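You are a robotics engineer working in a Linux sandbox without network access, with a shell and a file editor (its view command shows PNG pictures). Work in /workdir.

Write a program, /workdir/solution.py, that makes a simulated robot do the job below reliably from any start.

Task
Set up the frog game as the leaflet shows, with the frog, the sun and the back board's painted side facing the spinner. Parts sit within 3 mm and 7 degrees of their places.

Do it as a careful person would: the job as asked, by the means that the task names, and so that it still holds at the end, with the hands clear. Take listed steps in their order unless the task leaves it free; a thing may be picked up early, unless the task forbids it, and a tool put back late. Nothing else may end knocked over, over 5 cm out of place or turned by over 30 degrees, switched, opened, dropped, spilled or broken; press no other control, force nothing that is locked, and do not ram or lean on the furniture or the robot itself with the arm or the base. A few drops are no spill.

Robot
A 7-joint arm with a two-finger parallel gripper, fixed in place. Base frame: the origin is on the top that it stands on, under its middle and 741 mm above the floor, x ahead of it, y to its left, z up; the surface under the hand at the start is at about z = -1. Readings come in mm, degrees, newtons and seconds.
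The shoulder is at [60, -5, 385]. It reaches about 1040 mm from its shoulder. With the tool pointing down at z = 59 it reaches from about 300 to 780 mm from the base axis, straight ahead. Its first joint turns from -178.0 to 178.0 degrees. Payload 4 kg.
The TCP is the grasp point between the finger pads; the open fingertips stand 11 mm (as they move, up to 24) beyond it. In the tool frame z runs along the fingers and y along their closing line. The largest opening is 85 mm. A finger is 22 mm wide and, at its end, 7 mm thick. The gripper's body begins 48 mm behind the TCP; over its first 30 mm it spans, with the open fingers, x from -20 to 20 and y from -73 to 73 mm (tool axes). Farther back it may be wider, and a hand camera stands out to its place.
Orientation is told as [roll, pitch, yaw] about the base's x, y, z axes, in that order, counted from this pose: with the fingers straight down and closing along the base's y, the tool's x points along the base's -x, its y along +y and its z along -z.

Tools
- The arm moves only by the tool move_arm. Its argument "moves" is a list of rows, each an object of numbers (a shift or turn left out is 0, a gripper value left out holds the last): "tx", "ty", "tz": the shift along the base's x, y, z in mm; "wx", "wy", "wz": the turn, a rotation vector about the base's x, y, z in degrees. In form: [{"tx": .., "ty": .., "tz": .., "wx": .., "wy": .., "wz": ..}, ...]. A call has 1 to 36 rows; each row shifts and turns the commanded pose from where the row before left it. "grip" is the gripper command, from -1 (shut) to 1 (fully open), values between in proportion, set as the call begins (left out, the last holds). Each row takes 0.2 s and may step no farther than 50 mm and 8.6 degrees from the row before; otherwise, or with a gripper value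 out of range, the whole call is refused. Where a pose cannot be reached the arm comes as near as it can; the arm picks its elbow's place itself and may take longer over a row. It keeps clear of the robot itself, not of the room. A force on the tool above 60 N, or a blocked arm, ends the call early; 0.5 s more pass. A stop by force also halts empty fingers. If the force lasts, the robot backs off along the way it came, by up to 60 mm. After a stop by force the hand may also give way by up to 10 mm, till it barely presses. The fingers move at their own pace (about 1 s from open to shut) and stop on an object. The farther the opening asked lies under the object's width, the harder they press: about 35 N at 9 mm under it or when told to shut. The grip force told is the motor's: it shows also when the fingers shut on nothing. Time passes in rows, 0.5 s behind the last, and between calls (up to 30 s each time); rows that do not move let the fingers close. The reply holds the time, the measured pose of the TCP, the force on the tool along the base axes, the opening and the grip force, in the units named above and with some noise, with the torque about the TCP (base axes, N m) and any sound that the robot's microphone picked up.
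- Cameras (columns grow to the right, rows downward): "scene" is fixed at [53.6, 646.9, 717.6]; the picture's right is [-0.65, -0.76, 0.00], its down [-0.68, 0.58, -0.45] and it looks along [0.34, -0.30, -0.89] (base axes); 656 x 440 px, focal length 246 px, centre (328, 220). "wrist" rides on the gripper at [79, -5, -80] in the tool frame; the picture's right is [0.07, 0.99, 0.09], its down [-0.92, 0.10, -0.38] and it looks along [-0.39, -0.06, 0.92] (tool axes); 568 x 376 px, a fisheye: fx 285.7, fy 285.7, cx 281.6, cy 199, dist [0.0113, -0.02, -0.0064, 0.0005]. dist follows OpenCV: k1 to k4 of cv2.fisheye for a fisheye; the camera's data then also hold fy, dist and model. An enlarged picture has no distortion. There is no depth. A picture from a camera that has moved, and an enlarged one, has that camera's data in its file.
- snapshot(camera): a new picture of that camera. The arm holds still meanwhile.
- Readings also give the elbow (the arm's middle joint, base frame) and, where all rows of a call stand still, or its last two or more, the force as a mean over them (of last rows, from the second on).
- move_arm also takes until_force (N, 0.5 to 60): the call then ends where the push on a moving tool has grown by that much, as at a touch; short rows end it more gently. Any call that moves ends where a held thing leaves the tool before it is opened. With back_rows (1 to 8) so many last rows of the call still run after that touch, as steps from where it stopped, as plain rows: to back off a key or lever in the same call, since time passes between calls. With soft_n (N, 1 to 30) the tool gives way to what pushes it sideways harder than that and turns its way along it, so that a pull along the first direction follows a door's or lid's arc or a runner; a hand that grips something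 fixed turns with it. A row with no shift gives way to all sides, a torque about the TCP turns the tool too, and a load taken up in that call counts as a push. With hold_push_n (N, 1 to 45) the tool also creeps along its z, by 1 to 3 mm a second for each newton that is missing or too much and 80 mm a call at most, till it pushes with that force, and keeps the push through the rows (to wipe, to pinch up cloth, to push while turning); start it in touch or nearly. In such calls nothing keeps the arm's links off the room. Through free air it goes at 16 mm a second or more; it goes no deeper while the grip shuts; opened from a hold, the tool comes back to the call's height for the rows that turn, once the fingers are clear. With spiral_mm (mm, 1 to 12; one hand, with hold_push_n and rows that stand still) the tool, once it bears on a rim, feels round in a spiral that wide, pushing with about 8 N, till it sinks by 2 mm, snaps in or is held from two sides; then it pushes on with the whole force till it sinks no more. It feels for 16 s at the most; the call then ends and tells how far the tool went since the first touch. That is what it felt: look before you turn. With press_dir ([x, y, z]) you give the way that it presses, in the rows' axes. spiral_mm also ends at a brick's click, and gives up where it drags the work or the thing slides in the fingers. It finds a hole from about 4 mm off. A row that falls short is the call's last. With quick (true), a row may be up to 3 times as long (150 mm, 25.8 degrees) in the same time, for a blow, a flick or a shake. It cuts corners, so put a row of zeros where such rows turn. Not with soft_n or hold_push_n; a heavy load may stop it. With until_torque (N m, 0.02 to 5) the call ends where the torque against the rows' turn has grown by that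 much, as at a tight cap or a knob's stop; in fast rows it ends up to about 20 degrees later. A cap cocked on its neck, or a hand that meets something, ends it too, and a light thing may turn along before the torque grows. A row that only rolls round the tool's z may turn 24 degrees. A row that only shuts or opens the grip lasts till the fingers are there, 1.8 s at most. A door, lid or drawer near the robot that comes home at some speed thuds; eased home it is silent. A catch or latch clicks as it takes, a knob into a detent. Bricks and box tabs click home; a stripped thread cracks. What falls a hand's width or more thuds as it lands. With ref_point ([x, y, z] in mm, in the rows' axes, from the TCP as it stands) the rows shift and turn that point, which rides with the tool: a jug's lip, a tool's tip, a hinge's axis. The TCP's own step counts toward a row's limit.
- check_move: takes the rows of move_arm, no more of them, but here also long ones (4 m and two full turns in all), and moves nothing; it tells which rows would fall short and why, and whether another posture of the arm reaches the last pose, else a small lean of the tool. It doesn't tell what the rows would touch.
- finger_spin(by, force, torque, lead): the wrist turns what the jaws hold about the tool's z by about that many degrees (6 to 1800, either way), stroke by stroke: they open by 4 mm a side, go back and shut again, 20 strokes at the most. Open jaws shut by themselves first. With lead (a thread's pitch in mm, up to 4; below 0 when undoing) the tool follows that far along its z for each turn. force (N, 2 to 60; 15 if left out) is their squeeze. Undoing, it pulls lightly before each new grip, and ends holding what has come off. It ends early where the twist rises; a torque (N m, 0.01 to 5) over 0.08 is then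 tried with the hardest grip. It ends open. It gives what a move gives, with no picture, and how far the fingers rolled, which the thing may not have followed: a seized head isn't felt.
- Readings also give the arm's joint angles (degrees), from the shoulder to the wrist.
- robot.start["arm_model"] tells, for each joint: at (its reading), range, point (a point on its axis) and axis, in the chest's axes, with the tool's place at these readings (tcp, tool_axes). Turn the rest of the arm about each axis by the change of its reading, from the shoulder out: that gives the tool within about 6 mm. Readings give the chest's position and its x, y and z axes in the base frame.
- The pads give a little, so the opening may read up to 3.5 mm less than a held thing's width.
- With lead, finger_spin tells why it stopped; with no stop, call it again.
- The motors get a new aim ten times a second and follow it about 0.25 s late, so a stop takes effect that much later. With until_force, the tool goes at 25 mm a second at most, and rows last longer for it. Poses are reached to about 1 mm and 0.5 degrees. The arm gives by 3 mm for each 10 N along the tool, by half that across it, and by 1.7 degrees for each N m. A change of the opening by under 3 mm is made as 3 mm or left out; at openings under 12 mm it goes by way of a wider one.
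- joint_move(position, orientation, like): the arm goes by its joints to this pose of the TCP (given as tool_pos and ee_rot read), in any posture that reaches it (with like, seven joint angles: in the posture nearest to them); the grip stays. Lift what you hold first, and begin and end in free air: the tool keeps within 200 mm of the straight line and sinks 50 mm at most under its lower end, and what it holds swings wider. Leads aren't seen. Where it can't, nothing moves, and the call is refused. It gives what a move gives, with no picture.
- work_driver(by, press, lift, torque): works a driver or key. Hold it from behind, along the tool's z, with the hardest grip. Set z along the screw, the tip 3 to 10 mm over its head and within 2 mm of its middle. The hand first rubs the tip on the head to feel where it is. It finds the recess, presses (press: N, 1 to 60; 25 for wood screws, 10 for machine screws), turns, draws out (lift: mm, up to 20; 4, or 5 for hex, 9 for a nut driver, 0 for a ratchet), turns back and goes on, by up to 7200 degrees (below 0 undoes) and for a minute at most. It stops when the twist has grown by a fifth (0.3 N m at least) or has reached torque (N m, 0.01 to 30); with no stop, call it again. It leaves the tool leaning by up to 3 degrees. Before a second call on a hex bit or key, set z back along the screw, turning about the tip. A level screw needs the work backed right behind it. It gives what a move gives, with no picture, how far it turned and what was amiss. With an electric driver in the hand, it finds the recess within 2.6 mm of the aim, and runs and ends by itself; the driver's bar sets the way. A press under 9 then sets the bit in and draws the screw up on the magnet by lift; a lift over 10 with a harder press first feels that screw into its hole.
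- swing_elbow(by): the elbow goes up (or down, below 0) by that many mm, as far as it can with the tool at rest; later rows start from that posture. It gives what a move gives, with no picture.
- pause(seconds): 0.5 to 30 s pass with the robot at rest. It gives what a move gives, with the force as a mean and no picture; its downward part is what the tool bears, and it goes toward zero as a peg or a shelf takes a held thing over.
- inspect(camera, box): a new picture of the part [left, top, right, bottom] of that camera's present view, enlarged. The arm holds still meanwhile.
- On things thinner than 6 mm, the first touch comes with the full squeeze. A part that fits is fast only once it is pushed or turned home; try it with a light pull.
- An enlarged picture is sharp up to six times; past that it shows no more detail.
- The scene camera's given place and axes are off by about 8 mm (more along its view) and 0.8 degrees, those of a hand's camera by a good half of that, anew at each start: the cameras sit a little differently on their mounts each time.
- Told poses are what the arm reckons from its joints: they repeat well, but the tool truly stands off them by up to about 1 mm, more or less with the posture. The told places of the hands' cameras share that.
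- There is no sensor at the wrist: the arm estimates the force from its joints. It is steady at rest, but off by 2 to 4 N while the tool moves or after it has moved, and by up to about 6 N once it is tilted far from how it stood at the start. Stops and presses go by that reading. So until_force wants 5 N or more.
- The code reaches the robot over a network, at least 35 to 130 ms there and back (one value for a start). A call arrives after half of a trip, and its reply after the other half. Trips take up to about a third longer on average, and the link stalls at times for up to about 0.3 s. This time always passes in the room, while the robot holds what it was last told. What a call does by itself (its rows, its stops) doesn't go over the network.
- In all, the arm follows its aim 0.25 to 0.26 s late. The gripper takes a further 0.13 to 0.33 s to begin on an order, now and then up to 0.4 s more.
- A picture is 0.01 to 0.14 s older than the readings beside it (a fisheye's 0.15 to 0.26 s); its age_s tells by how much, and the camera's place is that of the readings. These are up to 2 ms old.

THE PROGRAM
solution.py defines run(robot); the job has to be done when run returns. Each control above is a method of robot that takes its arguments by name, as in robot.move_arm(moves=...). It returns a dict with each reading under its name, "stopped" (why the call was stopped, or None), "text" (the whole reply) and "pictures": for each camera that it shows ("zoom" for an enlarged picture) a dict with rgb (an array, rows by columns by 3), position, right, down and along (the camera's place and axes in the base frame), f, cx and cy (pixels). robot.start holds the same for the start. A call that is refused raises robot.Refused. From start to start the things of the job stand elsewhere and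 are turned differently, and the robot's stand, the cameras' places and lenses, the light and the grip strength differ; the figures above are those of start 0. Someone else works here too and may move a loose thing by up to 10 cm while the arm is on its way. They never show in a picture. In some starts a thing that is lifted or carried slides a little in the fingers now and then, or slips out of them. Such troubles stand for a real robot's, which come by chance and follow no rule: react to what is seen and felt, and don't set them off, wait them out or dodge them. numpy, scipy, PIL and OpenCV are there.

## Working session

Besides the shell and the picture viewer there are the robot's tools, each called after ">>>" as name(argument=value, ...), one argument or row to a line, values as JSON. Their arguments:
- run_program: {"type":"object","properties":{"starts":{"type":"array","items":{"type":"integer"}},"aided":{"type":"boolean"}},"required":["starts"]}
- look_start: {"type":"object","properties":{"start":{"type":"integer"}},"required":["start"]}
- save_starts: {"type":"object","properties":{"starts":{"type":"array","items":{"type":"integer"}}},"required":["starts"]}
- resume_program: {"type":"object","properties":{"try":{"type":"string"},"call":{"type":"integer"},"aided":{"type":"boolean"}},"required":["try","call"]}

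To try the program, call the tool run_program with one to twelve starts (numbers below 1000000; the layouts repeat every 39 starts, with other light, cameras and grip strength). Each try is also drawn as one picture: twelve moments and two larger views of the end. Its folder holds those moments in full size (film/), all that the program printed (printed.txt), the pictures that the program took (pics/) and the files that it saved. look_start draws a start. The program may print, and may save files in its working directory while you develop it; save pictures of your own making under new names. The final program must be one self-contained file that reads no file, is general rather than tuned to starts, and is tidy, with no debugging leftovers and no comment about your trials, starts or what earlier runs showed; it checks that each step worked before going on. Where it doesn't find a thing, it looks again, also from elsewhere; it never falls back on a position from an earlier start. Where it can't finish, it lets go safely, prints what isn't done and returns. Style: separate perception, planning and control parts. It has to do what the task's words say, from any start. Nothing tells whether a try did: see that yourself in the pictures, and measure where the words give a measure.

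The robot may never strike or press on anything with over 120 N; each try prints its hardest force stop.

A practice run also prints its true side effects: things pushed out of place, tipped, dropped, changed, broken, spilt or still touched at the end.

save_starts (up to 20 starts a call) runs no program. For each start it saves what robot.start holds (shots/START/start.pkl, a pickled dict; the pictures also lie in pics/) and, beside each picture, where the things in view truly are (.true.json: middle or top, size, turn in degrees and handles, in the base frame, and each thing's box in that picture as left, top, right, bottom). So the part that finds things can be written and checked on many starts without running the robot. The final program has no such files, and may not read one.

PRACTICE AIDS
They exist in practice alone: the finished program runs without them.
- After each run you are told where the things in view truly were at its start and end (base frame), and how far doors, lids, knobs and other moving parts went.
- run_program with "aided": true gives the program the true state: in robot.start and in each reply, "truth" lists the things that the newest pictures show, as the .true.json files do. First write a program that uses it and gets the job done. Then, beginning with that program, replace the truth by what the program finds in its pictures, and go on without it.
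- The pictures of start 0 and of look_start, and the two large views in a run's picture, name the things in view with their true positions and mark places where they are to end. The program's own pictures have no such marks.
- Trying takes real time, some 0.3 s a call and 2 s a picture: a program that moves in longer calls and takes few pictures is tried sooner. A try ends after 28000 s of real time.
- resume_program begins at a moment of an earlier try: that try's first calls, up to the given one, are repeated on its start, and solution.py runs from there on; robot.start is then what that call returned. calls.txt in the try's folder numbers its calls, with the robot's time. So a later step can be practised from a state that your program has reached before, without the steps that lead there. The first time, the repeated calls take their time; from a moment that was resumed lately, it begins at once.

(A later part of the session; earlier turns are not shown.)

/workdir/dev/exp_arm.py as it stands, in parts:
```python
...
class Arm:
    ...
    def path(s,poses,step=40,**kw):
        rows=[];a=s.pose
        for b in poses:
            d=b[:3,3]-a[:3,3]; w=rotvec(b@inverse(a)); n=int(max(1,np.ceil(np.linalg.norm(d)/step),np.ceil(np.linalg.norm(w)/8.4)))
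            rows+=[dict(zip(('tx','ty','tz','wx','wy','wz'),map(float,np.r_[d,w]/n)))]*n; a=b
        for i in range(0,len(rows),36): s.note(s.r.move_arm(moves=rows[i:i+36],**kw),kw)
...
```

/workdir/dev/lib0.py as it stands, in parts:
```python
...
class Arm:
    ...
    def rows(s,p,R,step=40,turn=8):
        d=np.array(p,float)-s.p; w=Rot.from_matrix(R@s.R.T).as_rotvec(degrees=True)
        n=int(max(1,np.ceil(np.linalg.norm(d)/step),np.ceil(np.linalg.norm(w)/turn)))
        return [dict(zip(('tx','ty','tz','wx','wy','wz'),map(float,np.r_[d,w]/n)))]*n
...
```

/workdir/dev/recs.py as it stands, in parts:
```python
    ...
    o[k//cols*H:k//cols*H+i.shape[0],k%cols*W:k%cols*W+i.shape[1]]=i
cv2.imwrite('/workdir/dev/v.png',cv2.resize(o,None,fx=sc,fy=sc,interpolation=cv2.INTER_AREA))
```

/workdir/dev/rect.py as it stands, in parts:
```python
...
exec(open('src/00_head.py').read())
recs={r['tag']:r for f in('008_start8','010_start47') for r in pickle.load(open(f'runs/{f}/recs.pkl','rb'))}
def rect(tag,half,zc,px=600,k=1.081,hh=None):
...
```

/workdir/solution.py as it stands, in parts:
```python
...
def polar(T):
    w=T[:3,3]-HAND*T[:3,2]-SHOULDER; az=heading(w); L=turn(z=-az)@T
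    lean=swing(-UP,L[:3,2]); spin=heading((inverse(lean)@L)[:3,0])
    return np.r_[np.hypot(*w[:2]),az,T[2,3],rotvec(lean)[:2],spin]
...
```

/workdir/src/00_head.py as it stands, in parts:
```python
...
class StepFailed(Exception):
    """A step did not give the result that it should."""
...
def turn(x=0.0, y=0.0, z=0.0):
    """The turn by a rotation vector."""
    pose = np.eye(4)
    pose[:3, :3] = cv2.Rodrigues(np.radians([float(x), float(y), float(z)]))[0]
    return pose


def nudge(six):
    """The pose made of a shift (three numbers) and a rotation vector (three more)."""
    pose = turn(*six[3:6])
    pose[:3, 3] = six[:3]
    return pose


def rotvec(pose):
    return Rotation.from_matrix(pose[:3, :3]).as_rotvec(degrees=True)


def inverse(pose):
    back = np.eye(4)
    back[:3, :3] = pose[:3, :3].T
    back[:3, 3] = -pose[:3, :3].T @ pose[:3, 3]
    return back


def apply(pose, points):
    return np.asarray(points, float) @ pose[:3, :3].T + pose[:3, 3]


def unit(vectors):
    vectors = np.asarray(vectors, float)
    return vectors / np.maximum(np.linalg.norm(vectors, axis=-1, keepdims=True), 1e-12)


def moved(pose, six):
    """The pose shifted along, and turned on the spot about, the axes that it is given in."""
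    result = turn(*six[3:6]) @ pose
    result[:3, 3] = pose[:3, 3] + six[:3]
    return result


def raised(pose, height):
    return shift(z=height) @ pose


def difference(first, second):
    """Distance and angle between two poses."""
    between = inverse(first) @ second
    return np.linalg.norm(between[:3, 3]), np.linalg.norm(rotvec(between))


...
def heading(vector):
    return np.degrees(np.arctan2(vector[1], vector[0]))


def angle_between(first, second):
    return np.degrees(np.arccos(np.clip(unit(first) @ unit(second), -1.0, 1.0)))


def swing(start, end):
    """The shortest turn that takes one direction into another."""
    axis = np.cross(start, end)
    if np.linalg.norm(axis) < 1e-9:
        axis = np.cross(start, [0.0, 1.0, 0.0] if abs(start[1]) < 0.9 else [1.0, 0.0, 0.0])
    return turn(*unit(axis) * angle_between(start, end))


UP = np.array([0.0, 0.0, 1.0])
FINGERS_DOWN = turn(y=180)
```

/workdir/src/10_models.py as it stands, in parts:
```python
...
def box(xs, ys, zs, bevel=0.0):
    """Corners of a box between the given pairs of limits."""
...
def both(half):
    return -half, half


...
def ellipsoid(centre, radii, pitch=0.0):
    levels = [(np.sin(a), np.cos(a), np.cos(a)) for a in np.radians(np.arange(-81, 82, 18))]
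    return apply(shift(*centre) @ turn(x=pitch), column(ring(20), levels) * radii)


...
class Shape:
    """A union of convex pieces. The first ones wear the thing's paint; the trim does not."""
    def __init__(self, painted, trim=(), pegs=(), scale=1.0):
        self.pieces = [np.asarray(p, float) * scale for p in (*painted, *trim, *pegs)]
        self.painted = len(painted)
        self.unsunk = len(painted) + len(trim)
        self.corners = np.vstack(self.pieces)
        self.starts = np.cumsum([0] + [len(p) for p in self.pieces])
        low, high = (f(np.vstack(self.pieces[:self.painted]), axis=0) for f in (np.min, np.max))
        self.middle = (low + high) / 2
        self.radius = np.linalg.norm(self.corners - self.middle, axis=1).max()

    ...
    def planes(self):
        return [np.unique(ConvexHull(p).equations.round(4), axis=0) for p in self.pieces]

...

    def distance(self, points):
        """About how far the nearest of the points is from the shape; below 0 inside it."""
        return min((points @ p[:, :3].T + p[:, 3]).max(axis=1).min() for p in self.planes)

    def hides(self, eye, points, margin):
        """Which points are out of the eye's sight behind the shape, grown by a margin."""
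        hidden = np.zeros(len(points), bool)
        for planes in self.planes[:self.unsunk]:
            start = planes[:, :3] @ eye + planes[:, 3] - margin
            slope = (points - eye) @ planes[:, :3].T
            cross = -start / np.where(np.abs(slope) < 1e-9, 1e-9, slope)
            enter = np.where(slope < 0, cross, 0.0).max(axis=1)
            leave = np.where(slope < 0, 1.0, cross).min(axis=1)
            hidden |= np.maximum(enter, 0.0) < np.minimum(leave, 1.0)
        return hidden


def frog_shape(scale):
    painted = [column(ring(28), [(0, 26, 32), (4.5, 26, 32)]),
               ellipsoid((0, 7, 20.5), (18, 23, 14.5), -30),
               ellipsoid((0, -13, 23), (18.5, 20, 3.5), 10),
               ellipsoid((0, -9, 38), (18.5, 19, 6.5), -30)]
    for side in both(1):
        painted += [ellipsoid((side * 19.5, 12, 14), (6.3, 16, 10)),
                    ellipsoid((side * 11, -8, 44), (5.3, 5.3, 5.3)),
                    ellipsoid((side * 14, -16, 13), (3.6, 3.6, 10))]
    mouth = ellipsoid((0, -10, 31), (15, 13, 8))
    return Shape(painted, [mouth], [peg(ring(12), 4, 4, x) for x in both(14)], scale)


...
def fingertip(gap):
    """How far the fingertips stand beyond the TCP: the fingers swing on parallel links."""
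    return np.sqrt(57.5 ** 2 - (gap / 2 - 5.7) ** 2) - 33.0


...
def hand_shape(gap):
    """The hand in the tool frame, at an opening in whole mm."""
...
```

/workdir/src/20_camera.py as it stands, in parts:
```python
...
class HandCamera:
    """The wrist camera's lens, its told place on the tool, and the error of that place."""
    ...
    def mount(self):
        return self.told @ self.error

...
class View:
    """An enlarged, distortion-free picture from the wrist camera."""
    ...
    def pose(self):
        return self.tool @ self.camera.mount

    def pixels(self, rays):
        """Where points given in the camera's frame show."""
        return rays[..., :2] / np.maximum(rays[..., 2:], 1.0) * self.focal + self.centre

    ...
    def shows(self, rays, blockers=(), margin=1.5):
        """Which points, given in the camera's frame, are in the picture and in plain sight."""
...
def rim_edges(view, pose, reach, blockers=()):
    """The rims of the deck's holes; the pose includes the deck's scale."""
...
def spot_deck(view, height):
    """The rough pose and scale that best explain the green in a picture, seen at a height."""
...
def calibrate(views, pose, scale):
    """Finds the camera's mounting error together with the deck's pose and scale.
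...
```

```bash
cd /workdir && cat > src/40_motion.py <<'E'
# ======================================================================================
# Planning: reach, clearance, routes and viewpoints
# ======================================================================================

SHOULDER = np.array([60.0, 0.0, 385.0])
UPPER_ARM, FOREARM, HAND = 420.8, 314.4, 309.5
WRIST_RANGE = (256.0, 727.0)
OPEN = 85


def wrist_of(tool):
    return tool[:3, 3] - HAND * tool[:3, 2] - SHOULDER


def posture(tool):
    """The joint angles for a tool pose, with the elbow up."""
    wrist = wrist_of(tool)
    cosine = (wrist @ wrist - UPPER_ARM ** 2 - FOREARM ** 2) / (2 * UPPER_ARM * FOREARM)
    elbow = np.arccos(np.clip(cosine, -1, 1))
    shoulder = (np.arctan2(np.hypot(*wrist[:2]), wrist[2])
                - np.arctan2(FOREARM * np.sin(elbow), UPPER_ARM + FOREARM * np.cos(elbow)))
    shoulder, elbow = np.degrees([shoulder, elbow])
    rest = turn(y=-shoulder - elbow) @ turn(z=-heading(wrist)) @ tool
    roll = (heading(rest[:3, 2]) + 90) % 180 - 90
    rest = turn(z=-roll) @ rest
    bend = heading([rest[2, 2], rest[0, 2]])
    spin = heading(-(turn(y=-bend) @ rest)[:3, 0])
    return np.array([heading(wrist), shoulder, 0.0, elbow, -roll, bend, -spin])


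def strain(tool):
    """How awkward a tool pose is for the arm; infinite if it is out of reach."""
    stretch = np.linalg.norm(wrist_of(tool))
    if not WRIST_RANGE[0] <= stretch <= WRIST_RANGE[1]:
        return np.inf
    roll, bend, spin = np.abs(posture(tool)[4:])
    spin = max(spin, abs(to_polar(tool)[5]))
    if bend > 108 or spin > 166:
        return np.inf
    return (max(0, stretch - 712) / 15 + max(0, 275 - stretch) / 25
            + max(0, spin - 135) / 20 + max(0, roll - 45) / 45)


def to_polar(tool):
    """Wrist radius, bearing, TCP height, sideways and inward lean, and spin.

    The last joint is in the middle of its range at spin 0, with the camera on the outer side.
    """
    wrist = wrist_of(tool)
    local = turn(z=-heading(wrist)) @ tool
    lean = swing(-UP, local[:3, 2])
    return np.r_[np.hypot(*wrist[:2]), heading(wrist), tool[2, 3], rotvec(lean)[:2],
                 heading((inverse(lean) @ local)[:3, 0])]


def attitude(bearing, sideways, inward, spin):
    return turn(z=bearing) @ turn(sideways, inward) @ turn(z=spin + 180) @ FINGERS_DOWN


def from_polar(polar):
    """The tool pose for polar values, with the wrist drawn into the arm's range."""
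    radius, bearing, height = polar[:3]
    tool = attitude(bearing, *polar[3:])
    above = height - HAND * tool[2, 2] - SHOULDER[2]
    limits = np.sqrt(np.maximum(np.add(WRIST_RANGE, both(3)) ** 2 - above ** 2, 0))
    tool[:3, 3] = SHOULDER + turn(z=bearing)[:3, 0] * np.clip(radius, *limits) + HAND * tool[:3, 2]
    tool[2, 3] = height
    return tool


def clearance(shape, pose, things, enough=40.0):
    """The least distance from a shape to any of the things, or enough if it is more."""
    least = enough
    for thing in things:
        relative = inverse(pose) @ thing.pose
        if thing.bulky:
            least = min(least, thing.shape.distance(shape, inverse(relative), least))
        else:
            least = min(least, shape.distance(thing.shape, relative, least))
    return least


def polar_steps(corners):
    """Tool poses in short steps along a chain of polar values."""
    poses = []
    for start, end in zip(corners, corners[1:]):
        count = int(np.ceil(np.max(np.abs(end - start) / [20, 2.5, 20, 6, 6, 8])))
        poses += [from_polar(start + (end - start) * (i + 1) / count) for i in range(count)]
    return poses


def route(start, goal, load, things):
    """The lowest clear way between tool poses; load lists (shape, pose in the tool frame)."""
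    def room(tool, enough):
        return min(clearance(shape, tool @ pose, things, enough) for shape, pose in load)

    first, last = to_polar(start), to_polar(goal)
    needed = min(room(start, 17.0), room(goal, 17.0)) - 3.0
    for level in np.arange(min(first[2], last[2]), max(first[2], last[2], 400) + 21, 20):
        over = [np.r_[polar[:2], max(level, polar[2]), polar[3:]] for polar in (first, last)]
        if all(room(tool, needed + 1) >= needed for tool in polar_steps(over)):
            return polar_steps([first, *over, last])[:-1] + [goal]
    raise StepFailed("there is no clear way for the hand")


def aimed(tool, mount, target, ray, distance):
    """The tool's attitude, placed so that its camera has the target along a ray of the tool."""
    placed = tool.copy()
    placed[:3, 3] = target - tool[:3, :3] @ (mount[:3, 3] + distance * unit(ray))
    return placed


def viewpoint(now, mount, target, radius, distance, sight, things, spin=None, slack=True):
    """A tool pose from which a ball is in clear view, about along the wanted line of sight.

    With slack, the ball may show off the middle of the picture, so the tool need not lean.
    """
    spread = np.degrees(np.arctan2(radius, distance))
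    free = np.maximum([22 - spread, 42 - spread], 0) * slack
    bearing = heading(target - SHOULDER)
    spin = to_polar(now)[5] if spin is None else spin
    options = []
    for sideways, inward, more in itertools.product((0, -22, 22), (0, -12, -24, -36, -48, 12, 24),
                                                    (0, -30, 30, -60, 60, -90, 90)):
        tool = attitude(bearing, sideways, inward, np.clip(spin + more, -150, 150))
        wanted = tool[:3, :3].T @ sight
        angles = np.clip(np.degrees(np.arctan2(wanted[:2], wanted[2])) + [10, 0], -free, free)
        ray = np.r_[np.tan(np.radians(angles - [10, 0])), 1]
        askew = angle_between(ray, wanted) / 3 + np.hypot(sideways, inward) / 20 + abs(more) / 30
        for farther in (1.0, 1.3, 1.7):
            options.append((askew + 8 * (farther - 1), aimed(tool, mount, target, ray, distance * farther)))
    best = (np.inf, None)
    for cost, tool in sorted(options, key=lambda option: option[0]):
        if cost >= best[0]:
            break
        cost += strain(tool)
        if cost < best[0] and clearance(hand_shape(OPEN), tool, things, 21) > 20:
            best = (cost, tool)
    if best[1] is None:
        raise StepFailed("there is no place to look from")
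    return best[1]


def slanted(bearing, slant):
    """A line of sight that goes down, leaning towards a bearing."""
    return (turn(z=bearing) @ turn(y=-slant))[:3, :3] @ -UP


E
cat > src/60_arm.py <<'E'
# ======================================================================================
# Control
# ======================================================================================

class Dropped(StepFailed):
    """The held part has left the fingers."""


def row_between(start, end):
    step = np.r_[end[:3, 3] - start[:3, 3], rotvec(end @ inverse(start))]
    return dict(zip(("tx", "ty", "tz", "wx", "wy", "wz"), map(float, step)))


def rows_through(poses, stride):
    """Rows along a chain of poses, at most stride mm each, that start and end gently."""
    lengths = [max(mm / stride, degrees / 8.0, 1e-6)
               for mm, degrees in map(difference, poses, poses[1:])]
    marks = np.r_[0, np.cumsum(lengths)]
    paces = np.ones(int(np.ceil(marks[-1])))
    if marks[-1] > 1 and stride > 8:
        paces = np.r_[0.25, 0.6, paces[1:], 0.6, 0.25]
    stops = [poses[0]]
    for mark in np.cumsum(paces) / paces.sum() * marks[-1]:
        i = min(np.searchsorted(marks, mark) - 1, len(lengths) - 1)
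        whole = np.array(list(row_between(poses[i], poses[i + 1]).values()))
        stops.append(moved(poses[i], whole * (mark - marks[i]) / lengths[i]))
    return list(map(row_between, stops, stops[1:]))


STILL = {"tx": 0.0}


class Arm:
    """Moves the robot and keeps its latest readings."""

    def __init__(self, robot):
        self.robot = robot
        self.holding = False
        self.settled = True
        self.read(robot.start)
        self.camera = HandCamera(robot.start["pictures"]["wrist"], self.tool)

    def read(self, reply):
        turned = Rotation.from_euler("xyz", reply["ee_rot"], degrees=True).as_rotvec(degrees=True)
        self.tool = nudge(np.r_[reply["tool_pos"], turned]) @ FINGERS_DOWN
        self.gap = reply["finger_gap"]
        self.force = np.array(reply.get("mean force", reply["ft_force"]))
        self.joints = np.array(reply["joint angles"])
        self.stopped = reply["stopped"]
        if self.holding and ("left the tool" in (self.stopped or "") or self.gap < 1.0):
            self.holding = False
            raise Dropped("it slipped out of the fingers")

    def send(self, rows, **options):
        self.settled = False
        for first in range(0, len(rows), 36):
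            self.read(self.robot.move_arm(moves=rows[first:first + 36], **options))
            if self.stopped:
                break

    def follow(self, poses, stride=40.0):
        """Goes through free air along the poses, and checks that the tool arrives."""
        self.send(rows_through([self.tool, *poses], stride))
        distance, angle = difference(self.tool, poses[-1])
        if self.stopped or distance > 8 or angle > 4:
            raise StepFailed(f"a move ended {distance:.0f} mm and {angle:.0f} degrees short"
                             f" ({self.stopped or 'out of reach'})")

    def can_follow(self, poses):
        picks = np.unique(np.linspace(0, len(poses) - 1, 36).round().astype(int))
        stops = [self.tool] + [poses[i] for i in picks]
        try:
            reply = self.robot.check_move(moves=list(map(row_between, stops, stops[1:])))
        except self.robot.Refused:
            return False
        return "would fall short" not in reply

    def feel(self, goal, force, stride=5.0):
        """Goes straight towards a pose till the tool meets a force; tells whether it met it."""
        self.send(rows_through([self.tool, goal], stride), until_force=force)
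        return self.stopped is not None

    def trim(self, goal):
        """Takes out what friction in the joints leaves of the way to a pose."""
        for _ in range(3):
            if np.hypot(*(goal - self.tool)[:2, 3]) < 0.35 and difference(self.tool, goal)[1] < 0.35:
                break
            self.send([row_between(self.tool, goal)])

    def unwind(self, goal):
        """Goes by the joints to a pose high in free air, in the elbow-up posture."""
        angles = Rotation.from_matrix((goal @ FINGERS_DOWN)[:3, :3]).as_euler("xyz", degrees=True)
        self.settled = False
        self.read(self.robot.joint_move(position=goal[:3, 3].tolist(), orientation=angles.tolist(),
                                        like=posture(goal).tolist()))

    def open(self, gap):
        self.holding = False
        if abs(gap - self.gap) > 1:
            self.send([STILL], grip=float(np.clip(2 * gap / OPEN - 1, -1, 1)))

    def shut(self):
        self.send([STILL], grip=-1.0)

    def picture(self, points):
        """An enlarged picture that takes in the points, once the arm is at rest."""
        if not self.settled:
            self.read(self.robot.pause(seconds=0.5))
            self.settled = True
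        frame = self.camera.frame(apply(inverse(self.tool), points))
        return View(self.robot.inspect(camera="wrist", box=frame)["pictures"]["zoom"],
                    self.camera, self.gap)


E
python3 - <<'E'
import re
p='/workdir/src/10_models.py'; s=open(p).read()
old=s[s.index("    def distance(self, points):"):s.index("    def hides(")]
new='''    def distance(self, other, pose, enough):
        """About how far another shape at a pose is from this one (below 0: inside), up to enough."""
        corners = apply(pose, other.corners)
        apart = np.maximum(self.bounds[:, 0] - corners.max(axis=0),
                           corners.min(axis=0) - self.bounds[:, 1]).max(axis=1)
        near = np.flatnonzero(apart < enough)
        points = apply(pose, other.skin) if len(near) else None
        for index in near:
            (low, high), planes = self.bounds[index], self.planes[index]
            close = points[np.all((points > low - enough) & (points < high + enough), axis=1)]
            if len(close):
                enough = min(enough, (close @ planes[:, :3].T + planes[:, 3]).max(axis=1).min())
        return enough

'''
s=s.replace(old,new)
s=s.replace('''        low, high = (f(np.vstack(self.pieces[:self.painted]), axis=0) for f in (np.min, np.max))
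        self.middle = (low + high) / 2
''','''        self.bounds = np.array([(p.min(axis=0), p.max(axis=0)) for p in self.pieces])
        body = self.bounds[:self.painted]
        self.middle = (body.min(axis=(0, 1)) + body.max(axis=(0, 1))) / 2
''')
s=s.replace('''def frog_shape(scale):''','''@dataclass(eq=False)
class Thing:
    """A shape at its place in the base frame. A bulky one is a large, plain block."""
    shape: Shape
    pose: np.ndarray = None
    bulky: bool = False


def frog_shape(scale):''')
open(p,'w').write(s)
E
cat > dev/hooks.py <<'E'

# ---- development hooks ----
import pickle, time as _time
LOG=open('log.txt','w'); RECS=[]; TRUTH={}; TAG=['']
np.set_printoptions(suppress=True,precision=2,linewidth=200)
def log(*a): print(*a,file=LOG,flush=True)
class Spy:
    def __init__(s,r): s._r=r; s.start=r.start; s.Refused=r.Refused; s.n=0; s.t=0; s.truth=r.start.get('truth')
    def __getattr__(s,name):
        def call(**kw):
            s.n+=1
            try: L=getattr(s._r,name)(**kw)
            except s._r.Refused as e: log(f'  #{s.n} REFUSED',name,e); raise
            if L.get('truth'): s.truth=L['truth']
            k={a:(len(b) if a=='moves' else b) for a,b in kw.items() if a not in('position','orientation','like')}
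            if 'tool_pos' in L:
                s.t=L['time']
                ex=[l[:110] for l in L['text'].split('\n') if l.split(':')[0] not in('time','tool_pos','ee_rot','ft_force','torque','finger_gap','grasp_force','joint angles','elbow','chest position','chest axes','mean force',"joints allow a turn about the tool's z of")]
                log(f'  #{s.n}',L['time'],name[:5],k,L['tool_pos'],L['ee_rot'],'F',L['ft_force'],'gap',L['finger_gap'],L['grasp_force'],'J',np.round(L['joint angles']).astype(int),ex or '')
            elif name=='check_move' and 'would fall short' in L: log(f'  #{s.n} check',L['text'][:300])
            return L
        return call
_picture=Arm.picture
def picture(self,points):
    v=_picture(self,points); v.n=self.robot.n
    RECS.append(dict(n=v.n,tag=TAG[0],focal=v.focal,centre=v.centre,tool=v.tool,gap=self.gap,truth=self.robot.truth))
    log(f'  #{v.n} picture {TAG[0]} f={v.focal:.0f}')
    pickle.dump(dict(recs=RECS,told=self.camera.told,error=self.camera.error,extra=TRUTH),open('recs.pkl','wb'))
    return v
Arm.picture=picture
E
cat > dev/collect.py <<'E'
def ball(c,r): return ellipsoid(c,(r,r,r))
def run(robot):
    robot=Spy(robot); arm=Arm(robot); cam=arm.camera
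    things=[Thing(Shape([box(both(1500),both(1500),(-50,0))]),np.eye(4),True),Thing(Shape([box((-100,140),(-120,250),(0,102)),box((5,115),both(60),(0,450))]),np.eye(4),True)]
    def go(T):
        t=_time.process_time(); r=route(arm.tool,T,[(hand_shape(85),np.eye(4))],things); log('route',round(_time.process_time()-t,2),posture(T).round())
        if not arm.can_follow(r): log('cannot'); return False
        arm.follow(r)
        if abs(arm.joints[2])>25: arm.unwind(T)
        return True
    def look(tag,P,rad,d,sight,**kw):
        TAG[0]=tag; P=np.array(P,float)
        if go(viewpoint(arm.tool,cam.mount,P,rad,d,sight,things,**kw)): return arm.picture(ball(P,rad))
    arm.follow([raised(arm.tool,420-arm.tool[2,3])])
    arm.unwind(from_polar([500,25,480,0,0,0])); TAG[0]='over'
    v=arm.picture(ball(SHOULDER*[1,1,0]+turn(z=25)[:3,0]*430,430))
    t=_time.process_time(); D,s=spot_deck(v,52); log('spot',D[:3,3],heading(D[:3,0]),s,_time.process_time()-t)
    yaw=heading(D[:3,0])
    things.append(Thing(Shape([np.vstack([box((-290,340),(110,380),(-55,-54)),box((-290,340),(235,380),(200,215))])]),D,True))
    things.append(Thing(Shape([box(both(400),both(140),(-55,25))]),D,True))
    look('leaflet',apply(D,[25,200,70]),300,480,slanted(yaw+90,35))
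    views=[]; b=heading(D[:3,3]-SHOULDER)
    for spin,az,sl in ((-130,0,0),(-60,90,25),(0,0,15),(0,180,30),(60,-90,25),(130,0,0)):
        views.append(look('deck',D[:3,3],140*s,300,slanted(b+az,sl),spin=spin,slack=False))
    t=_time.process_time(); cam.error,D,s,fit=calibrate([v for v in views if v],D,s)
    log('calib',cam.error[:3,3],rotvec(cam.error),D[:3,3],round(heading(D[:3,0]),2),round(s,4),fit.support,_time.process_time()-t); log(fit.values[11:].reshape(-1,6))
    log([t for t in robot.truth if 'deck' in t['name']])
    TRUTH.update(deck=D,scale=s)
    for gap in (50,16,85):
        arm.open(gap); TAG[0]='fingers'; arm.picture(apply(arm.tool,box(both(11),both(gap/2+15),(fingertip(gap)-45,fingertip(gap)+6))))
    for side in (-1,1):
        P=apply(D,[side*265,-20,-20]); seen={}
        for az,sl in ((90,0),(90+side*-90,28),(90,25)):
            look('tray',P,165,350,slanted(yaw+az,sl),spin=0)
            seen.update({(t['name'],tuple(t['centre'])):t for t in robot.truth})
        for t in seen.values():
            if np.linalg.norm(t['centre']-P)<170 and t['name'] not in('frog board','spinner board'):
                rad=np.linalg.norm(t['size'])/2
                for az,sl in ((60,35),(180,30),(-60,35)):
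                    look(t['name'],np.add(t['centre'],[0,0,5]),rad,max(210,2.3*rad),slanted(t['yaw']+az,sl))
E
cat src/00_head.py src/10_models.py src/20_camera.py src/40_motion.py src/60_arm.py dev/hooks.py dev/collect.py > solution.py; python3 -c "import runpy;runpy.run_path('solution.py')"; rm -f log.txt
```

```text
(no output)
```

>>> run_program(
  starts=[4],
  aided=true,
)

```text
start 4: the program ran to its end; ended at 200 s after 168 calls; force stops 0; side effects: none; picture: runs/011_start4/film.png
truly, at the start (base frame, mm): frog game deck middle [510.0, -37.0, 21.0], turned -139.0 degrees; spinner post middle [783.0, 103.0, 22.0], turned 37.0 degrees; spinner post middle [336.0, -156.0, 22.0], turned 123.0 degrees; spinner middle [297.0, -81.0, 23.0], turned 38.0 degrees; bridge middle [705.0, 199.0, 23.0], turned 127.0 degrees; bridge middle [636.0, 148.0, 23.0], turned -53.0 degrees; brass frog middle [715.0, 58.0, 27.0], turned 127.0 degrees; painted back board middle [247.0, -212.0, 46.0], turned -57.0 degrees; sun face middle [360.0, -201.0, 41.0], turned 46.0 degrees; frog game leaflet middle [610.0, -261.0, 127.0], turned -142.0 degrees; spinner board middle [295.0, -181.0, 8.0], turned -147.0 degrees
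truly, at the end (base frame, mm): frog game deck middle [510.0, -37.0, 21.0], turned -139.0 degrees; spinner post middle [783.0, 103.0, 22.0], turned 37.0 degrees; spinner post middle [336.0, -156.0, 22.0], turned 123.0 degrees; spinner middle [297.0, -81.0, 23.0], turned 38.0 degrees; bridge middle [705.0, 199.0, 23.0], turned 127.0 degrees; bridge middle [636.0, 148.0, 23.0], turned -53.0 degrees; brass frog middle [715.0, 58.0, 27.0], turned 127.0 degrees; painted back board middle [247.0, -212.0, 46.0], turned -57.0 degrees; sun face middle [360.0, -201.0, 41.0], turned 46.0 degrees; spinner board middle [295.0, -181.0, 8.0], turned -147.0 degrees; frog game leaflet middle [610.0, -261.0, 127.0], turned -142.0 degrees
```

```bash
cd /workdir; R=$(ls -d runs/* | tail -1); grep -v -e '^  #' -e ^route $R/log.txt | cut -c1-200; grep -c joint $R/log.txt; grep -e check -e REF $R/log.txt; grep ^route $R/log.txt | awk '{printf "%s ",$2}'
```

```text
spot [512. -32.  52.] -140.0 1.0 0.5308937
calib [0. 0. 0.] [0. 0. 0.] [512. -32.  52.] -140.0 1.0 0.0 0.21888634000000007
[[0. 0. 0. 0. 0. 0.]
 [0. 0. 0. 0. 0. 0.]
 [0. 0. 0. 0. 0. 0.]
 [0. 0. 0. 0. 0. 0.]
 [0. 0. 0. 0. 0. 0.]
 [0. 0. 0. 0. 0. 0.]]
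[{'name': 'frog game deck', 'centre': [510.0, -37.0, 21.0], 'size': [248.0, 191.0, 52.0], 'yaw': -139.0, 'tilt': 0, 'foot_top_z': [-5.0, 47.0]}]
7
0.0 0.0 0.01 0.0 0.01 0.01 0.0 0.01 0.0 0.0 0.01 0.0 0.0 0.0 0.0 0.0 0.0 0.0 0.0 0.0 0.0 0.0 0.01 0.0 0.0 0.01 0.0 0.01 0.01 0.01 0.0 0.01 0.01 0.01 0.01 0.01 0.0 
```

```bash
cd /workdir && cat > dev/off.py <<'E'
# offline loader: from off import *
import glob,pickle,json,os,sys,time
for _f in sorted(glob.glob('/workdir/src/*.py')): exec(compile(open(_f).read(),_f,'exec'))
np.set_printoptions(suppress=True,precision=2,linewidth=200)
def load(run):
    run=glob.glob(f'/workdir/runs/{int(run):03d}_*')[0] if str(run).isdigit() else run
    d=pickle.load(open(run+'/recs.pkl','rb')); cam=HandCamera.__new__(HandCamera); cam.told=d['told']; cam.error=d['error']; vs=[]
    fs=sorted(glob.glob(run+'/pics/*_zoom.png'),key=lambda f:int(os.path.basename(f).split('_')[0]))
    for r,f in zip(d['recs'],fs):
        p=json.load(open(f[:-3]+'json')); p['rgb']=cv2.imread(f)[...,::-1]
        v=View(p,cam,r['gap']); v.tag=r['tag']; v.n=r['n']; v.truth=r['truth']; v.gap=r['gap']; vs.append(v)
    return vs,cam,d['extra']
def sheet(ims,cols,sc=1,out='/workdir/dev/v.png'):
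    H=max(i.shape[0] for i in ims); W=max(i.shape[1] for i in ims); o=np.zeros(((len(ims)+cols-1)//cols*H,cols*W,3),np.uint8)
    for k,i in enumerate(ims): o[k//cols*H:k//cols*H+i.shape[0],k%cols*W:k%cols*W+i.shape[1]]=i
    cv2.imwrite(out,cv2.resize(o,None,fx=sc,fy=sc,interpolation=cv2.INTER_AREA))
def img(v,text=None):
    i=np.ascontiguousarray(v.rgb[...,::-1].astype('u1')); cv2.putText(i,text or f'{v.n} {v.tag}',(5,24),0,.8,(0,255,255),2); return i
def dots(i,px,c=(0,0,255),r=2):
    for u in np.nan_to_num(np.clip(px,-1e4,1e4)): cv2.circle(i,(int(u[0]*16),int(u[1]*16)),int(r*16),c,-1,cv2.LINE_AA,4)
    return i
E
cd dev; python3 - <<'E'
from off import *
vs,cam,ex=load(11); v=[v for v in vs if v.tag=='deck'][0]
P=inverse(v.pose)@ex['deck']
print(v.shows(apply(P,RIMS)).sum(), v.pixels(apply(P,RIMS))[:3])
e=rim_edges(v,P,12); print(len(e.points),e.sought)
print(cam.told)
sheet([img(v) for v in vs[:16]],4,.7)
E
```

```text
0 [[229.15 413.72]
 [223.99 413.96]
 [219.16 415.41]]
0 0
[[ -0.02  -0.89  -0.45  80.  ]
 [  1.    -0.02  -0.    -2.4 ]
 [ -0.01  -0.45   0.89 -76.9 ]
 [  0.     0.     0.     1.  ]]
```

View /workdir/dev/v.png

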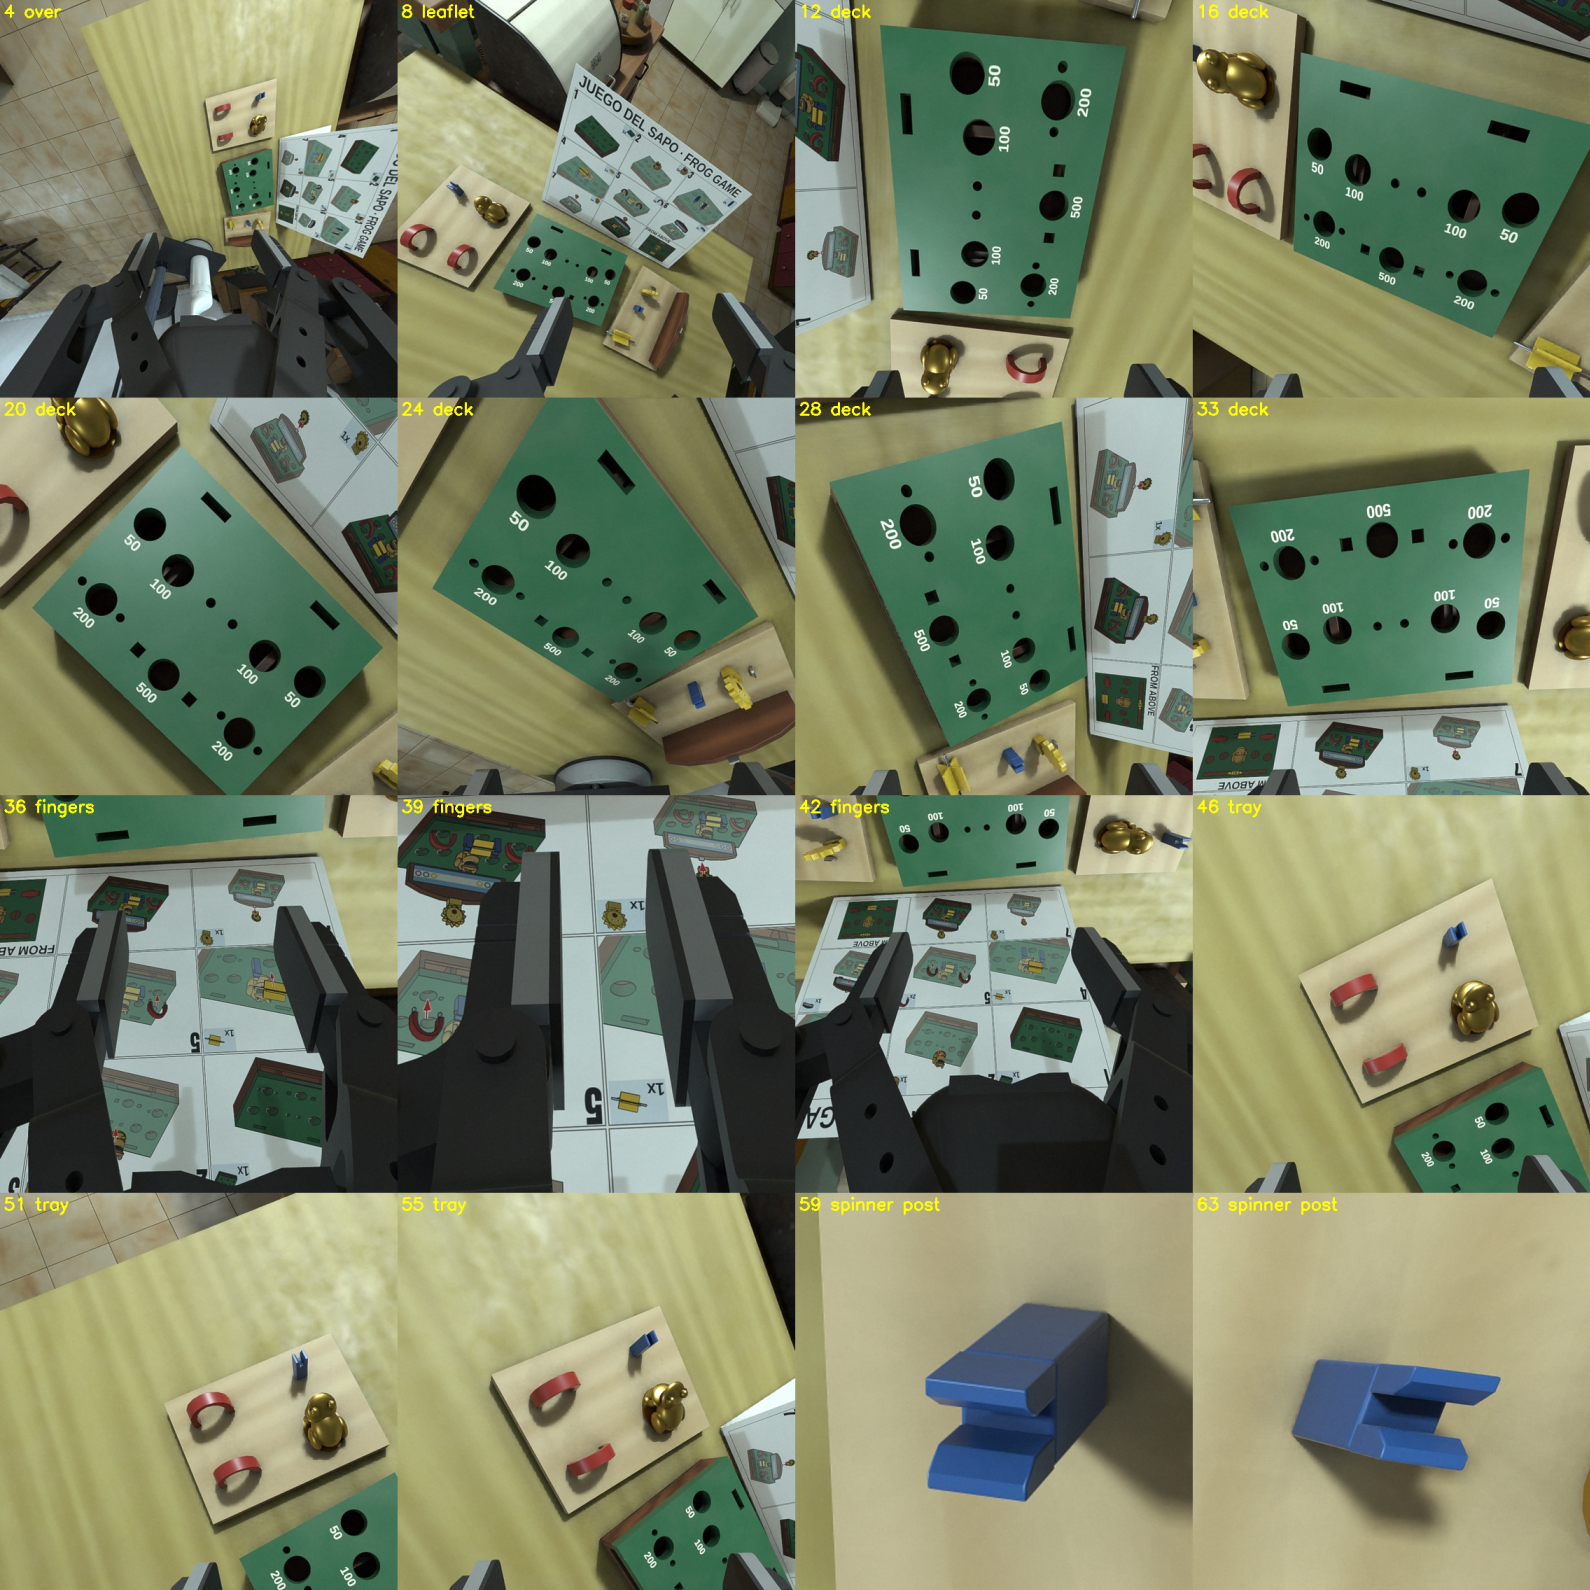

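```bash
cd /workdir && python3 - <<'E'
p='/workdir/src/10_models.py'; s=open(p).read()
s=s.replace("hidden |= np.maximum(enter, 0.0) < np.minimum(leave, 1.0)","hidden |= (enter > 0) & (enter < np.minimum(leave, 1.0))")
open(p,'w').write(s)
E
cd dev; python3 - <<'E'
from off import *
vs,cam,ex=load(11); views=[v for v in vs if v.tag=='deck']
t=time.time(); E,D,s,fit=calibrate(views,ex['deck'],ex['scale']); print(E[:3,3],rotvec(E),D[:3,3],heading(D[:3,0]),s,fit.support,time.time()-t); print(fit.values[11:].reshape(-1,6))
E
cd ..
cat src/00_head.py src/10_models.py src/20_camera.py src/40_motion.py src/60_arm.py dev/hooks.py dev/collect.py > solution.py
```

```text
[-4.16 -1.38  0.09] [-0.41  0.32  0.27] [507.04 -33.25  47.2 ] -139.17610293230967 0.9536147509365412 0.9956140350877193 0.33167457580566406
[[-0.    0.01 -0.01 -0.   -0.    0.  ]
 [ 0.04 -0.06  0.    0.01  0.02  0.  ]
 [ 0.   -0.02 -0.02  0.01  0.   -0.  ]
 [-0.01  0.08  0.01 -0.03 -0.01 -0.  ]
 [-0.06 -0.01  0.01  0.   -0.01 -0.  ]
 [ 0.01  0.01 -0.   -0.    0.    0.01]]
```

>>> run_program(
  starts=[0,11,12,21,30,26,2],
  aided=true,
)

```text
start 0: the program ran to its end; ended at 203 s after 168 calls; force stops 0; side effects: none; picture: runs/012_start0/film.png
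truly, at the start (base frame, mm): frog game deck middle [294.0, 418.0, 28.0], turned -87.0 degrees; spinner post middle [319.0, 732.0, 29.0], turned -8.0 degrees; spinner post middle [285.0, 215.0, 29.0], turned -166.0 degrees; spinner middle [250.0, 135.0, 31.0], turned -173.0 degrees; bridge middle [181.0, 720.0, 30.0], turned -178.0 degrees; bridge middle [185.0, 625.0, 30.0], turned 2.0 degrees; brass frog middle [318.0, 641.0, 34.0], turned -178.0 degrees; painted back board middle [293.0, 98.0, 56.0], turned 3.0 degrees; sun face middle [357.0, 177.0, 50.0], turned 80.0 degrees; frog game leaflet middle [535.0, 406.0, 131.0], turned -91.0 degrees; spinner board middle [289.0, 161.0, 14.0], turned -87.0 degrees
truly, at the end (base frame, mm): frog game deck middle [294.0, 418.0, 28.0], turned -87.0 degrees; spinner post middle [319.0, 732.0, 29.0], turned -8.0 degrees; spinner post middle [285.0, 215.0, 29.0], turned -166.0 degrees; spinner middle [250.0, 135.0, 31.0], turned -173.0 degrees; bridge middle [181.0, 720.0, 30.0], turned -178.0 degrees; bridge middle [185.0, 625.0, 30.0], turned 2.0 degrees; brass frog middle [318.0, 641.0, 34.0], turned -178.0 degrees; painted back board middle [293.0, 98.0, 56.0], turned 3.0 degrees; sun face middle [357.0, 177.0, 50.0], turned 80.0 degrees; spinner board middle [289.0, 161.0, 14.0], turned -87.0 degrees; frog game leaflet middle [535.0, 406.0, 131.0], turned -91.0 degrees

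start 11: the program ran to its end; ended at 225 s after 171 calls; force stops 0; side effects: none; picture: runs/012_start11/film.png
truly, at the start (base frame, mm): frog game deck middle [596.0, 42.0, 19.0], turned -150.0 degrees; spinner post middle [901.0, 233.0, 17.0], turned 14.0 degrees; spinner post middle [398.0, -48.0, 20.0], turned 35.0 degrees; spinner middle [351.0, -15.0, 21.0], turned 13.0 degrees; bridge middle [770.0, 282.0, 21.0], turned 124.0 degrees; bridge middle [701.0, 235.0, 21.0], turned -56.0 degrees; brass frog middle [774.0, 143.0, 25.0], turned 124.0 degrees; painted back board middle [324.0, -119.0, 44.0], turned -46.0 degrees; sun face middle [418.0, -113.0, 39.0], turned 34.0 degrees; frog game leaflet middle [732.0, -152.0, 126.0], turned -147.0 degrees; spinner board middle [364.0, -80.0, 7.0], turned -136.0 degrees; frog board middle [772.0, 204.0, 1.0], turned -146.0 degrees
truly, at the end (base frame, mm): frog game deck middle [596.0, 42.0, 19.0], turned -150.0 degrees; spinner post middle [398.0, -48.0, 20.0], turned 35.0 degrees; spinner middle [351.0, -15.0, 21.0], turned 13.0 degrees; brass frog middle [774.0, 143.0, 25.0], turned 124.0 degrees; painted back board middle [324.0, -119.0, 44.0], turned -46.0 degrees; sun face middle [418.0, -113.0, 39.0], turned 34.0 degrees; spinner board middle [364.0, -80.0, 7.0], turned -136.0 degrees; churro press barrel middle [332.0, 67.0, -143.0], turned -147.0 degrees; gnocchi roller base middle [196.0, -202.0, -153.0], turned -146.0 degrees; nozzle board middle [325.0, 7.0, -200.0], turned -147.0 degrees; churro press stand middle [111.0, -76.0, -182.0], turned -146.0 degrees; frog game leaflet middle [732.0, -152.0, 126.0], turned -147.0 degrees; cross handle middle [510.0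, 69.0, -186.0], turned -146.0 degrees

start 12: the program ran to its end; ended at 197 s after 168 calls; force stops 0; side effects: none; picture: runs/012_start12/film.png
truly, at the start (base frame, mm): frog game deck middle [429.0, 161.0, 28.0], turned -124.0 degrees; spinner post middle [646.0, 389.0, 29.0], turned 56.0 degrees; spinner post middle [304.0, -12.0, 29.0], turned 45.0 degrees; spinner middle [204.0, -17.0, 30.0], turned -57.0 degrees; bridge middle [535.0, 459.0, 30.0], turned 146.0 degrees; bridge middle [483.0, 384.0, 30.0], turned -34.0 degrees; brass frog middle [593.0, 321.0, 34.0], turned 146.0 degrees; painted back board middle [241.0, -104.0, 54.0], turned -34.0 degrees; sun face middle [342.0, -61.0, 49.0], turned 62.0 degrees; frog game leaflet middle [614.0, -3.0, 132.0], turned -125.0 degrees; spinner board middle [276.0, -54.0, 14.0], turned -124.0 degrees
truly, at the end (base frame, mm): frog game deck middle [429.0, 161.0, 28.0], turned -124.0 degrees; spinner post middle [646.0, 389.0, 29.0], turned 56.0 degrees; spinner post middle [304.0, -12.0, 29.0], turned 45.0 degrees; spinner middle [204.0, -17.0, 30.0], turned -57.0 degrees; bridge middle [535.0, 459.0, 30.0], turned 146.0 degrees; bridge middle [483.0, 384.0, 30.0], turned -34.0 degrees; brass frog middle [593.0, 321.0, 34.0], turned 146.0 degrees; painted back board middle [241.0, -104.0, 54.0], turned -34.0 degrees; sun face middle [342.0, -61.0, 49.0], turned 62.0 degrees; spinner board middle [276.0, -54.0, 14.0], turned -124.0 degrees; frog game leaflet middle [614.0, -3.0, 132.0], turned -125.0 degrees

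start 21: the program ran to its end; ended at 195 s after 166 calls; force stops 0; side effects: none; picture: runs/012_start21/film.png
truly, at the start (base frame, mm): frog game deck middle [363.0, 388.0, 22.0], turned -104.0 degrees; spinner post middle [491.0, 679.0, 23.0], turned -94.0 degrees; spinner post middle [316.0, 191.0, 23.0], turned 165.0 degrees; spinner middle [262.0, 153.0, 24.0], turned 143.0 degrees; bridge middle [354.0, 708.0, 24.0], turned 166.0 degrees; bridge middle [331.0, 614.0, 24.0], turned -14.0 degrees; brass frog middle [464.0, 592.0, 28.0], turned -16.0 degrees; painted back board middle [286.0, 77.0, 50.0], turned -15.0 degrees; sun face middle [384.0, 157.0, 44.0], turned -124.0 degrees; frog game leaflet middle [608.0, 303.0, 125.0], turned -100.0 degrees; spinner board middle [303.0, 139.0, 8.0], turned -105.0 degrees
truly, at the end (base frame, mm): frog game deck middle [269.0, 422.0, 22.0], turned -103.0 degrees; spinner post middle [491.0, 679.0, 23.0], turned -94.0 degrees; spinner post middle [316.0, 191.0, 23.0], turned 165.0 degrees; spinner middle [262.0, 153.0, 24.0], turned 143.0 degrees; bridge middle [354.0, 708.0, 24.0], turned 166.0 degrees; bridge middle [331.0, 614.0, 24.0], turned -14.0 degrees; brass frog middle [464.0, 592.0, 28.0], turned -16.0 degrees; painted back board middle [286.0, 77.0, 50.0], turned -15.0 degrees; sun face middle [384.0, 157.0, 44.0], turned -124.0 degrees; frog game leaflet middle [608.0, 303.0, 125.0], turned -100.0 degrees; spinner board middle [303.0, 139.0, 8.0], turned -105.0 degrees

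start 30: the program ran to its end; ended at 246 s after 175 calls; force stops 0; side effects: none; picture: runs/012_start30/film.png
truly, at the start (base frame, mm): frog game deck middle [480.0, -75.0, 20.0], turned -142.0 degrees; spinner post middle [780.0, 62.0, 21.0], turned 122.0 degrees; spinner post middle [286.0, -161.0, 21.0], turned 131.0 degrees; spinner middle [174.0, -122.0, 22.0], turned -21.0 degrees; bridge middle [705.0, 169.0, 22.0], turned 123.0 degrees; bridge middle [628.0, 120.0, 22.0], turned -57.0 degrees; brass frog middle [705.0, 19.0, 26.0], turned 123.0 degrees; painted back board middle [202.0, -234.0, 46.0], turned -49.0 degrees; sun face middle [318.0, -212.0, 40.0], turned 44.0 degrees; frog game leaflet middle [618.0, -271.0, 124.0], turned -146.0 degrees; frog board middle [705.0, 85.0, 0.0], turned -147.0 degrees
truly, at the end (base frame, mm): frog game deck middle [480.0, -75.0, 20.0], turned -142.0 degrees; spinner post middle [780.0, 62.0, 21.0], turned 122.0 degrees; spinner post middle [286.0, -161.0, 21.0], turned 131.0 degrees; spinner middle [174.0, -122.0, 22.0], turned -21.0 degrees; bridge middle [705.0, 169.0, 22.0], turned 123.0 degrees; bridge middle [628.0, 120.0, 22.0], turned -57.0 degrees; brass frog middle [705.0, 19.0, 26.0], turned 123.0 degrees; painted back board middle [202.0, -234.0, 46.0], turned -49.0 degrees; sun face middle [318.0, -212.0, 40.0], turned 44.0 degrees; spinner board middle [248.0, -194.0, 6.0], turned -139.0 degrees; frog game leaflet middle [618.0, -271.0, 124.0], turned -146.0 degrees

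start 26: the program ran to its end; ended at 233 s after 169 calls; force stops 0; side effects: none; picture: runs/012_start26/film.png
truly, at the start (base frame, mm): frog game deck middle [464.0, 150.0, 22.0], turned -125.0 degrees; spinner post middle [693.0, 374.0, 23.0], turned -120.0 degrees; spinner post middle [329.0, -6.0, 23.0], turned 147.0 degrees; spinner middle [260.0, 53.0, 25.0], turned -179.0 degrees; bridge middle [582.0, 448.0, 25.0], turned 145.0 degrees; bridge middle [528.0, 373.0, 25.0], turned -36.0 degrees; brass frog middle [638.0, 306.0, 29.0], turned 139.0 degrees; painted back board middle [268.0, -101.0, 49.0], turned -33.0 degrees; sun face middle [362.0, -73.0, 44.0], turned -132.0 degrees; frog game leaflet middle [671.0, 7.0, 127.0], turned -128.0 degrees; frog board middle [613.0, 368.0, 3.0], turned -126.0 degrees; spinner board middle [301.0, -49.0, 9.0], turned -123.0 degrees
truly, at the end (base frame, mm): frog game deck middle [464.0, 150.0, 22.0], turned -125.0 degrees; spinner post middle [693.0, 374.0, 23.0], turned -120.0 degrees; spinner post middle [329.0, -6.0, 23.0], turned 147.0 degrees; spinner middle [260.0, 53.0, 25.0], turned -179.0 degrees; bridge middle [582.0, 448.0, 25.0], turned 145.0 degrees; bridge middle [528.0, 373.0, 25.0], turned -36.0 degrees; brass frog middle [638.0, 306.0, 29.0], turned 139.0 degrees; painted back board middle [268.0, -101.0, 49.0], turned -33.0 degrees; sun face middle [362.0, -73.0, 44.0], turned -132.0 degrees; spinner board middle [301.0, -49.0, 9.0], turned -123.0 degrees; frog game leaflet middle [671.0, 7.0, 127.0], turned -128.0 degrees; frog board middle [613.0, 368.0, 3.0], turned -126.0 degrees

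start 2: the program ran to its end; ended at 188 s after 166 calls; force stops 0; side effects: none; picture: runs/012_start2/film.png
truly, at the start (base frame, mm): frog game deck middle [458.0, -11.0, 18.0], turned -142.0 degrees; spinner post middle [736.0, 176.0, 19.0], turned 133.0 degrees; spinner post middle [292.0, -133.0, 19.0], turned 42.0 degrees; spinner middle [263.0, -168.0, 20.0], turned 107.0 degrees; bridge middle [643.0, 264.0, 20.0], turned 133.0 degrees; bridge middle [580.0, 202.0, 20.0], turned -46.0 degrees; brass frog middle [673.0, 121.0, 24.0], turned 134.0 degrees; painted back board middle [222.0, -215.0, 43.0], turned -41.0 degrees; sun face middle [332.0, -178.0, 38.0], turned 48.0 degrees; frog board middle [660.0, 184.0, -1.0], turned -136.0 degrees
truly, at the end (base frame, mm): frog game deck middle [458.0, -11.0, 18.0], turned -142.0 degrees; spinner post middle [736.0, 176.0, 19.0], turned 133.0 degrees; spinner post middle [292.0, -133.0, 19.0], turned 42.0 degrees; spinner middle [263.0, -168.0, 20.0], turned 107.0 degrees; bridge middle [643.0, 264.0, 20.0], turned 133.0 degrees; bridge middle [580.0, 202.0, 20.0], turned -46.0 degrees; brass frog middle [673.0, 121.0, 24.0], turned 134.0 degrees; painted back board middle [222.0, -215.0, 43.0], turned -41.0 degrees; sun face middle [332.0, -178.0, 38.0], turned 48.0 degrees; spinner board middle [260.0, -170.0, 5.0], turned -131.0 degrees; frog game leaflet middle [676.0, -150.0, 123.0], turned -137.0 degrees
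```

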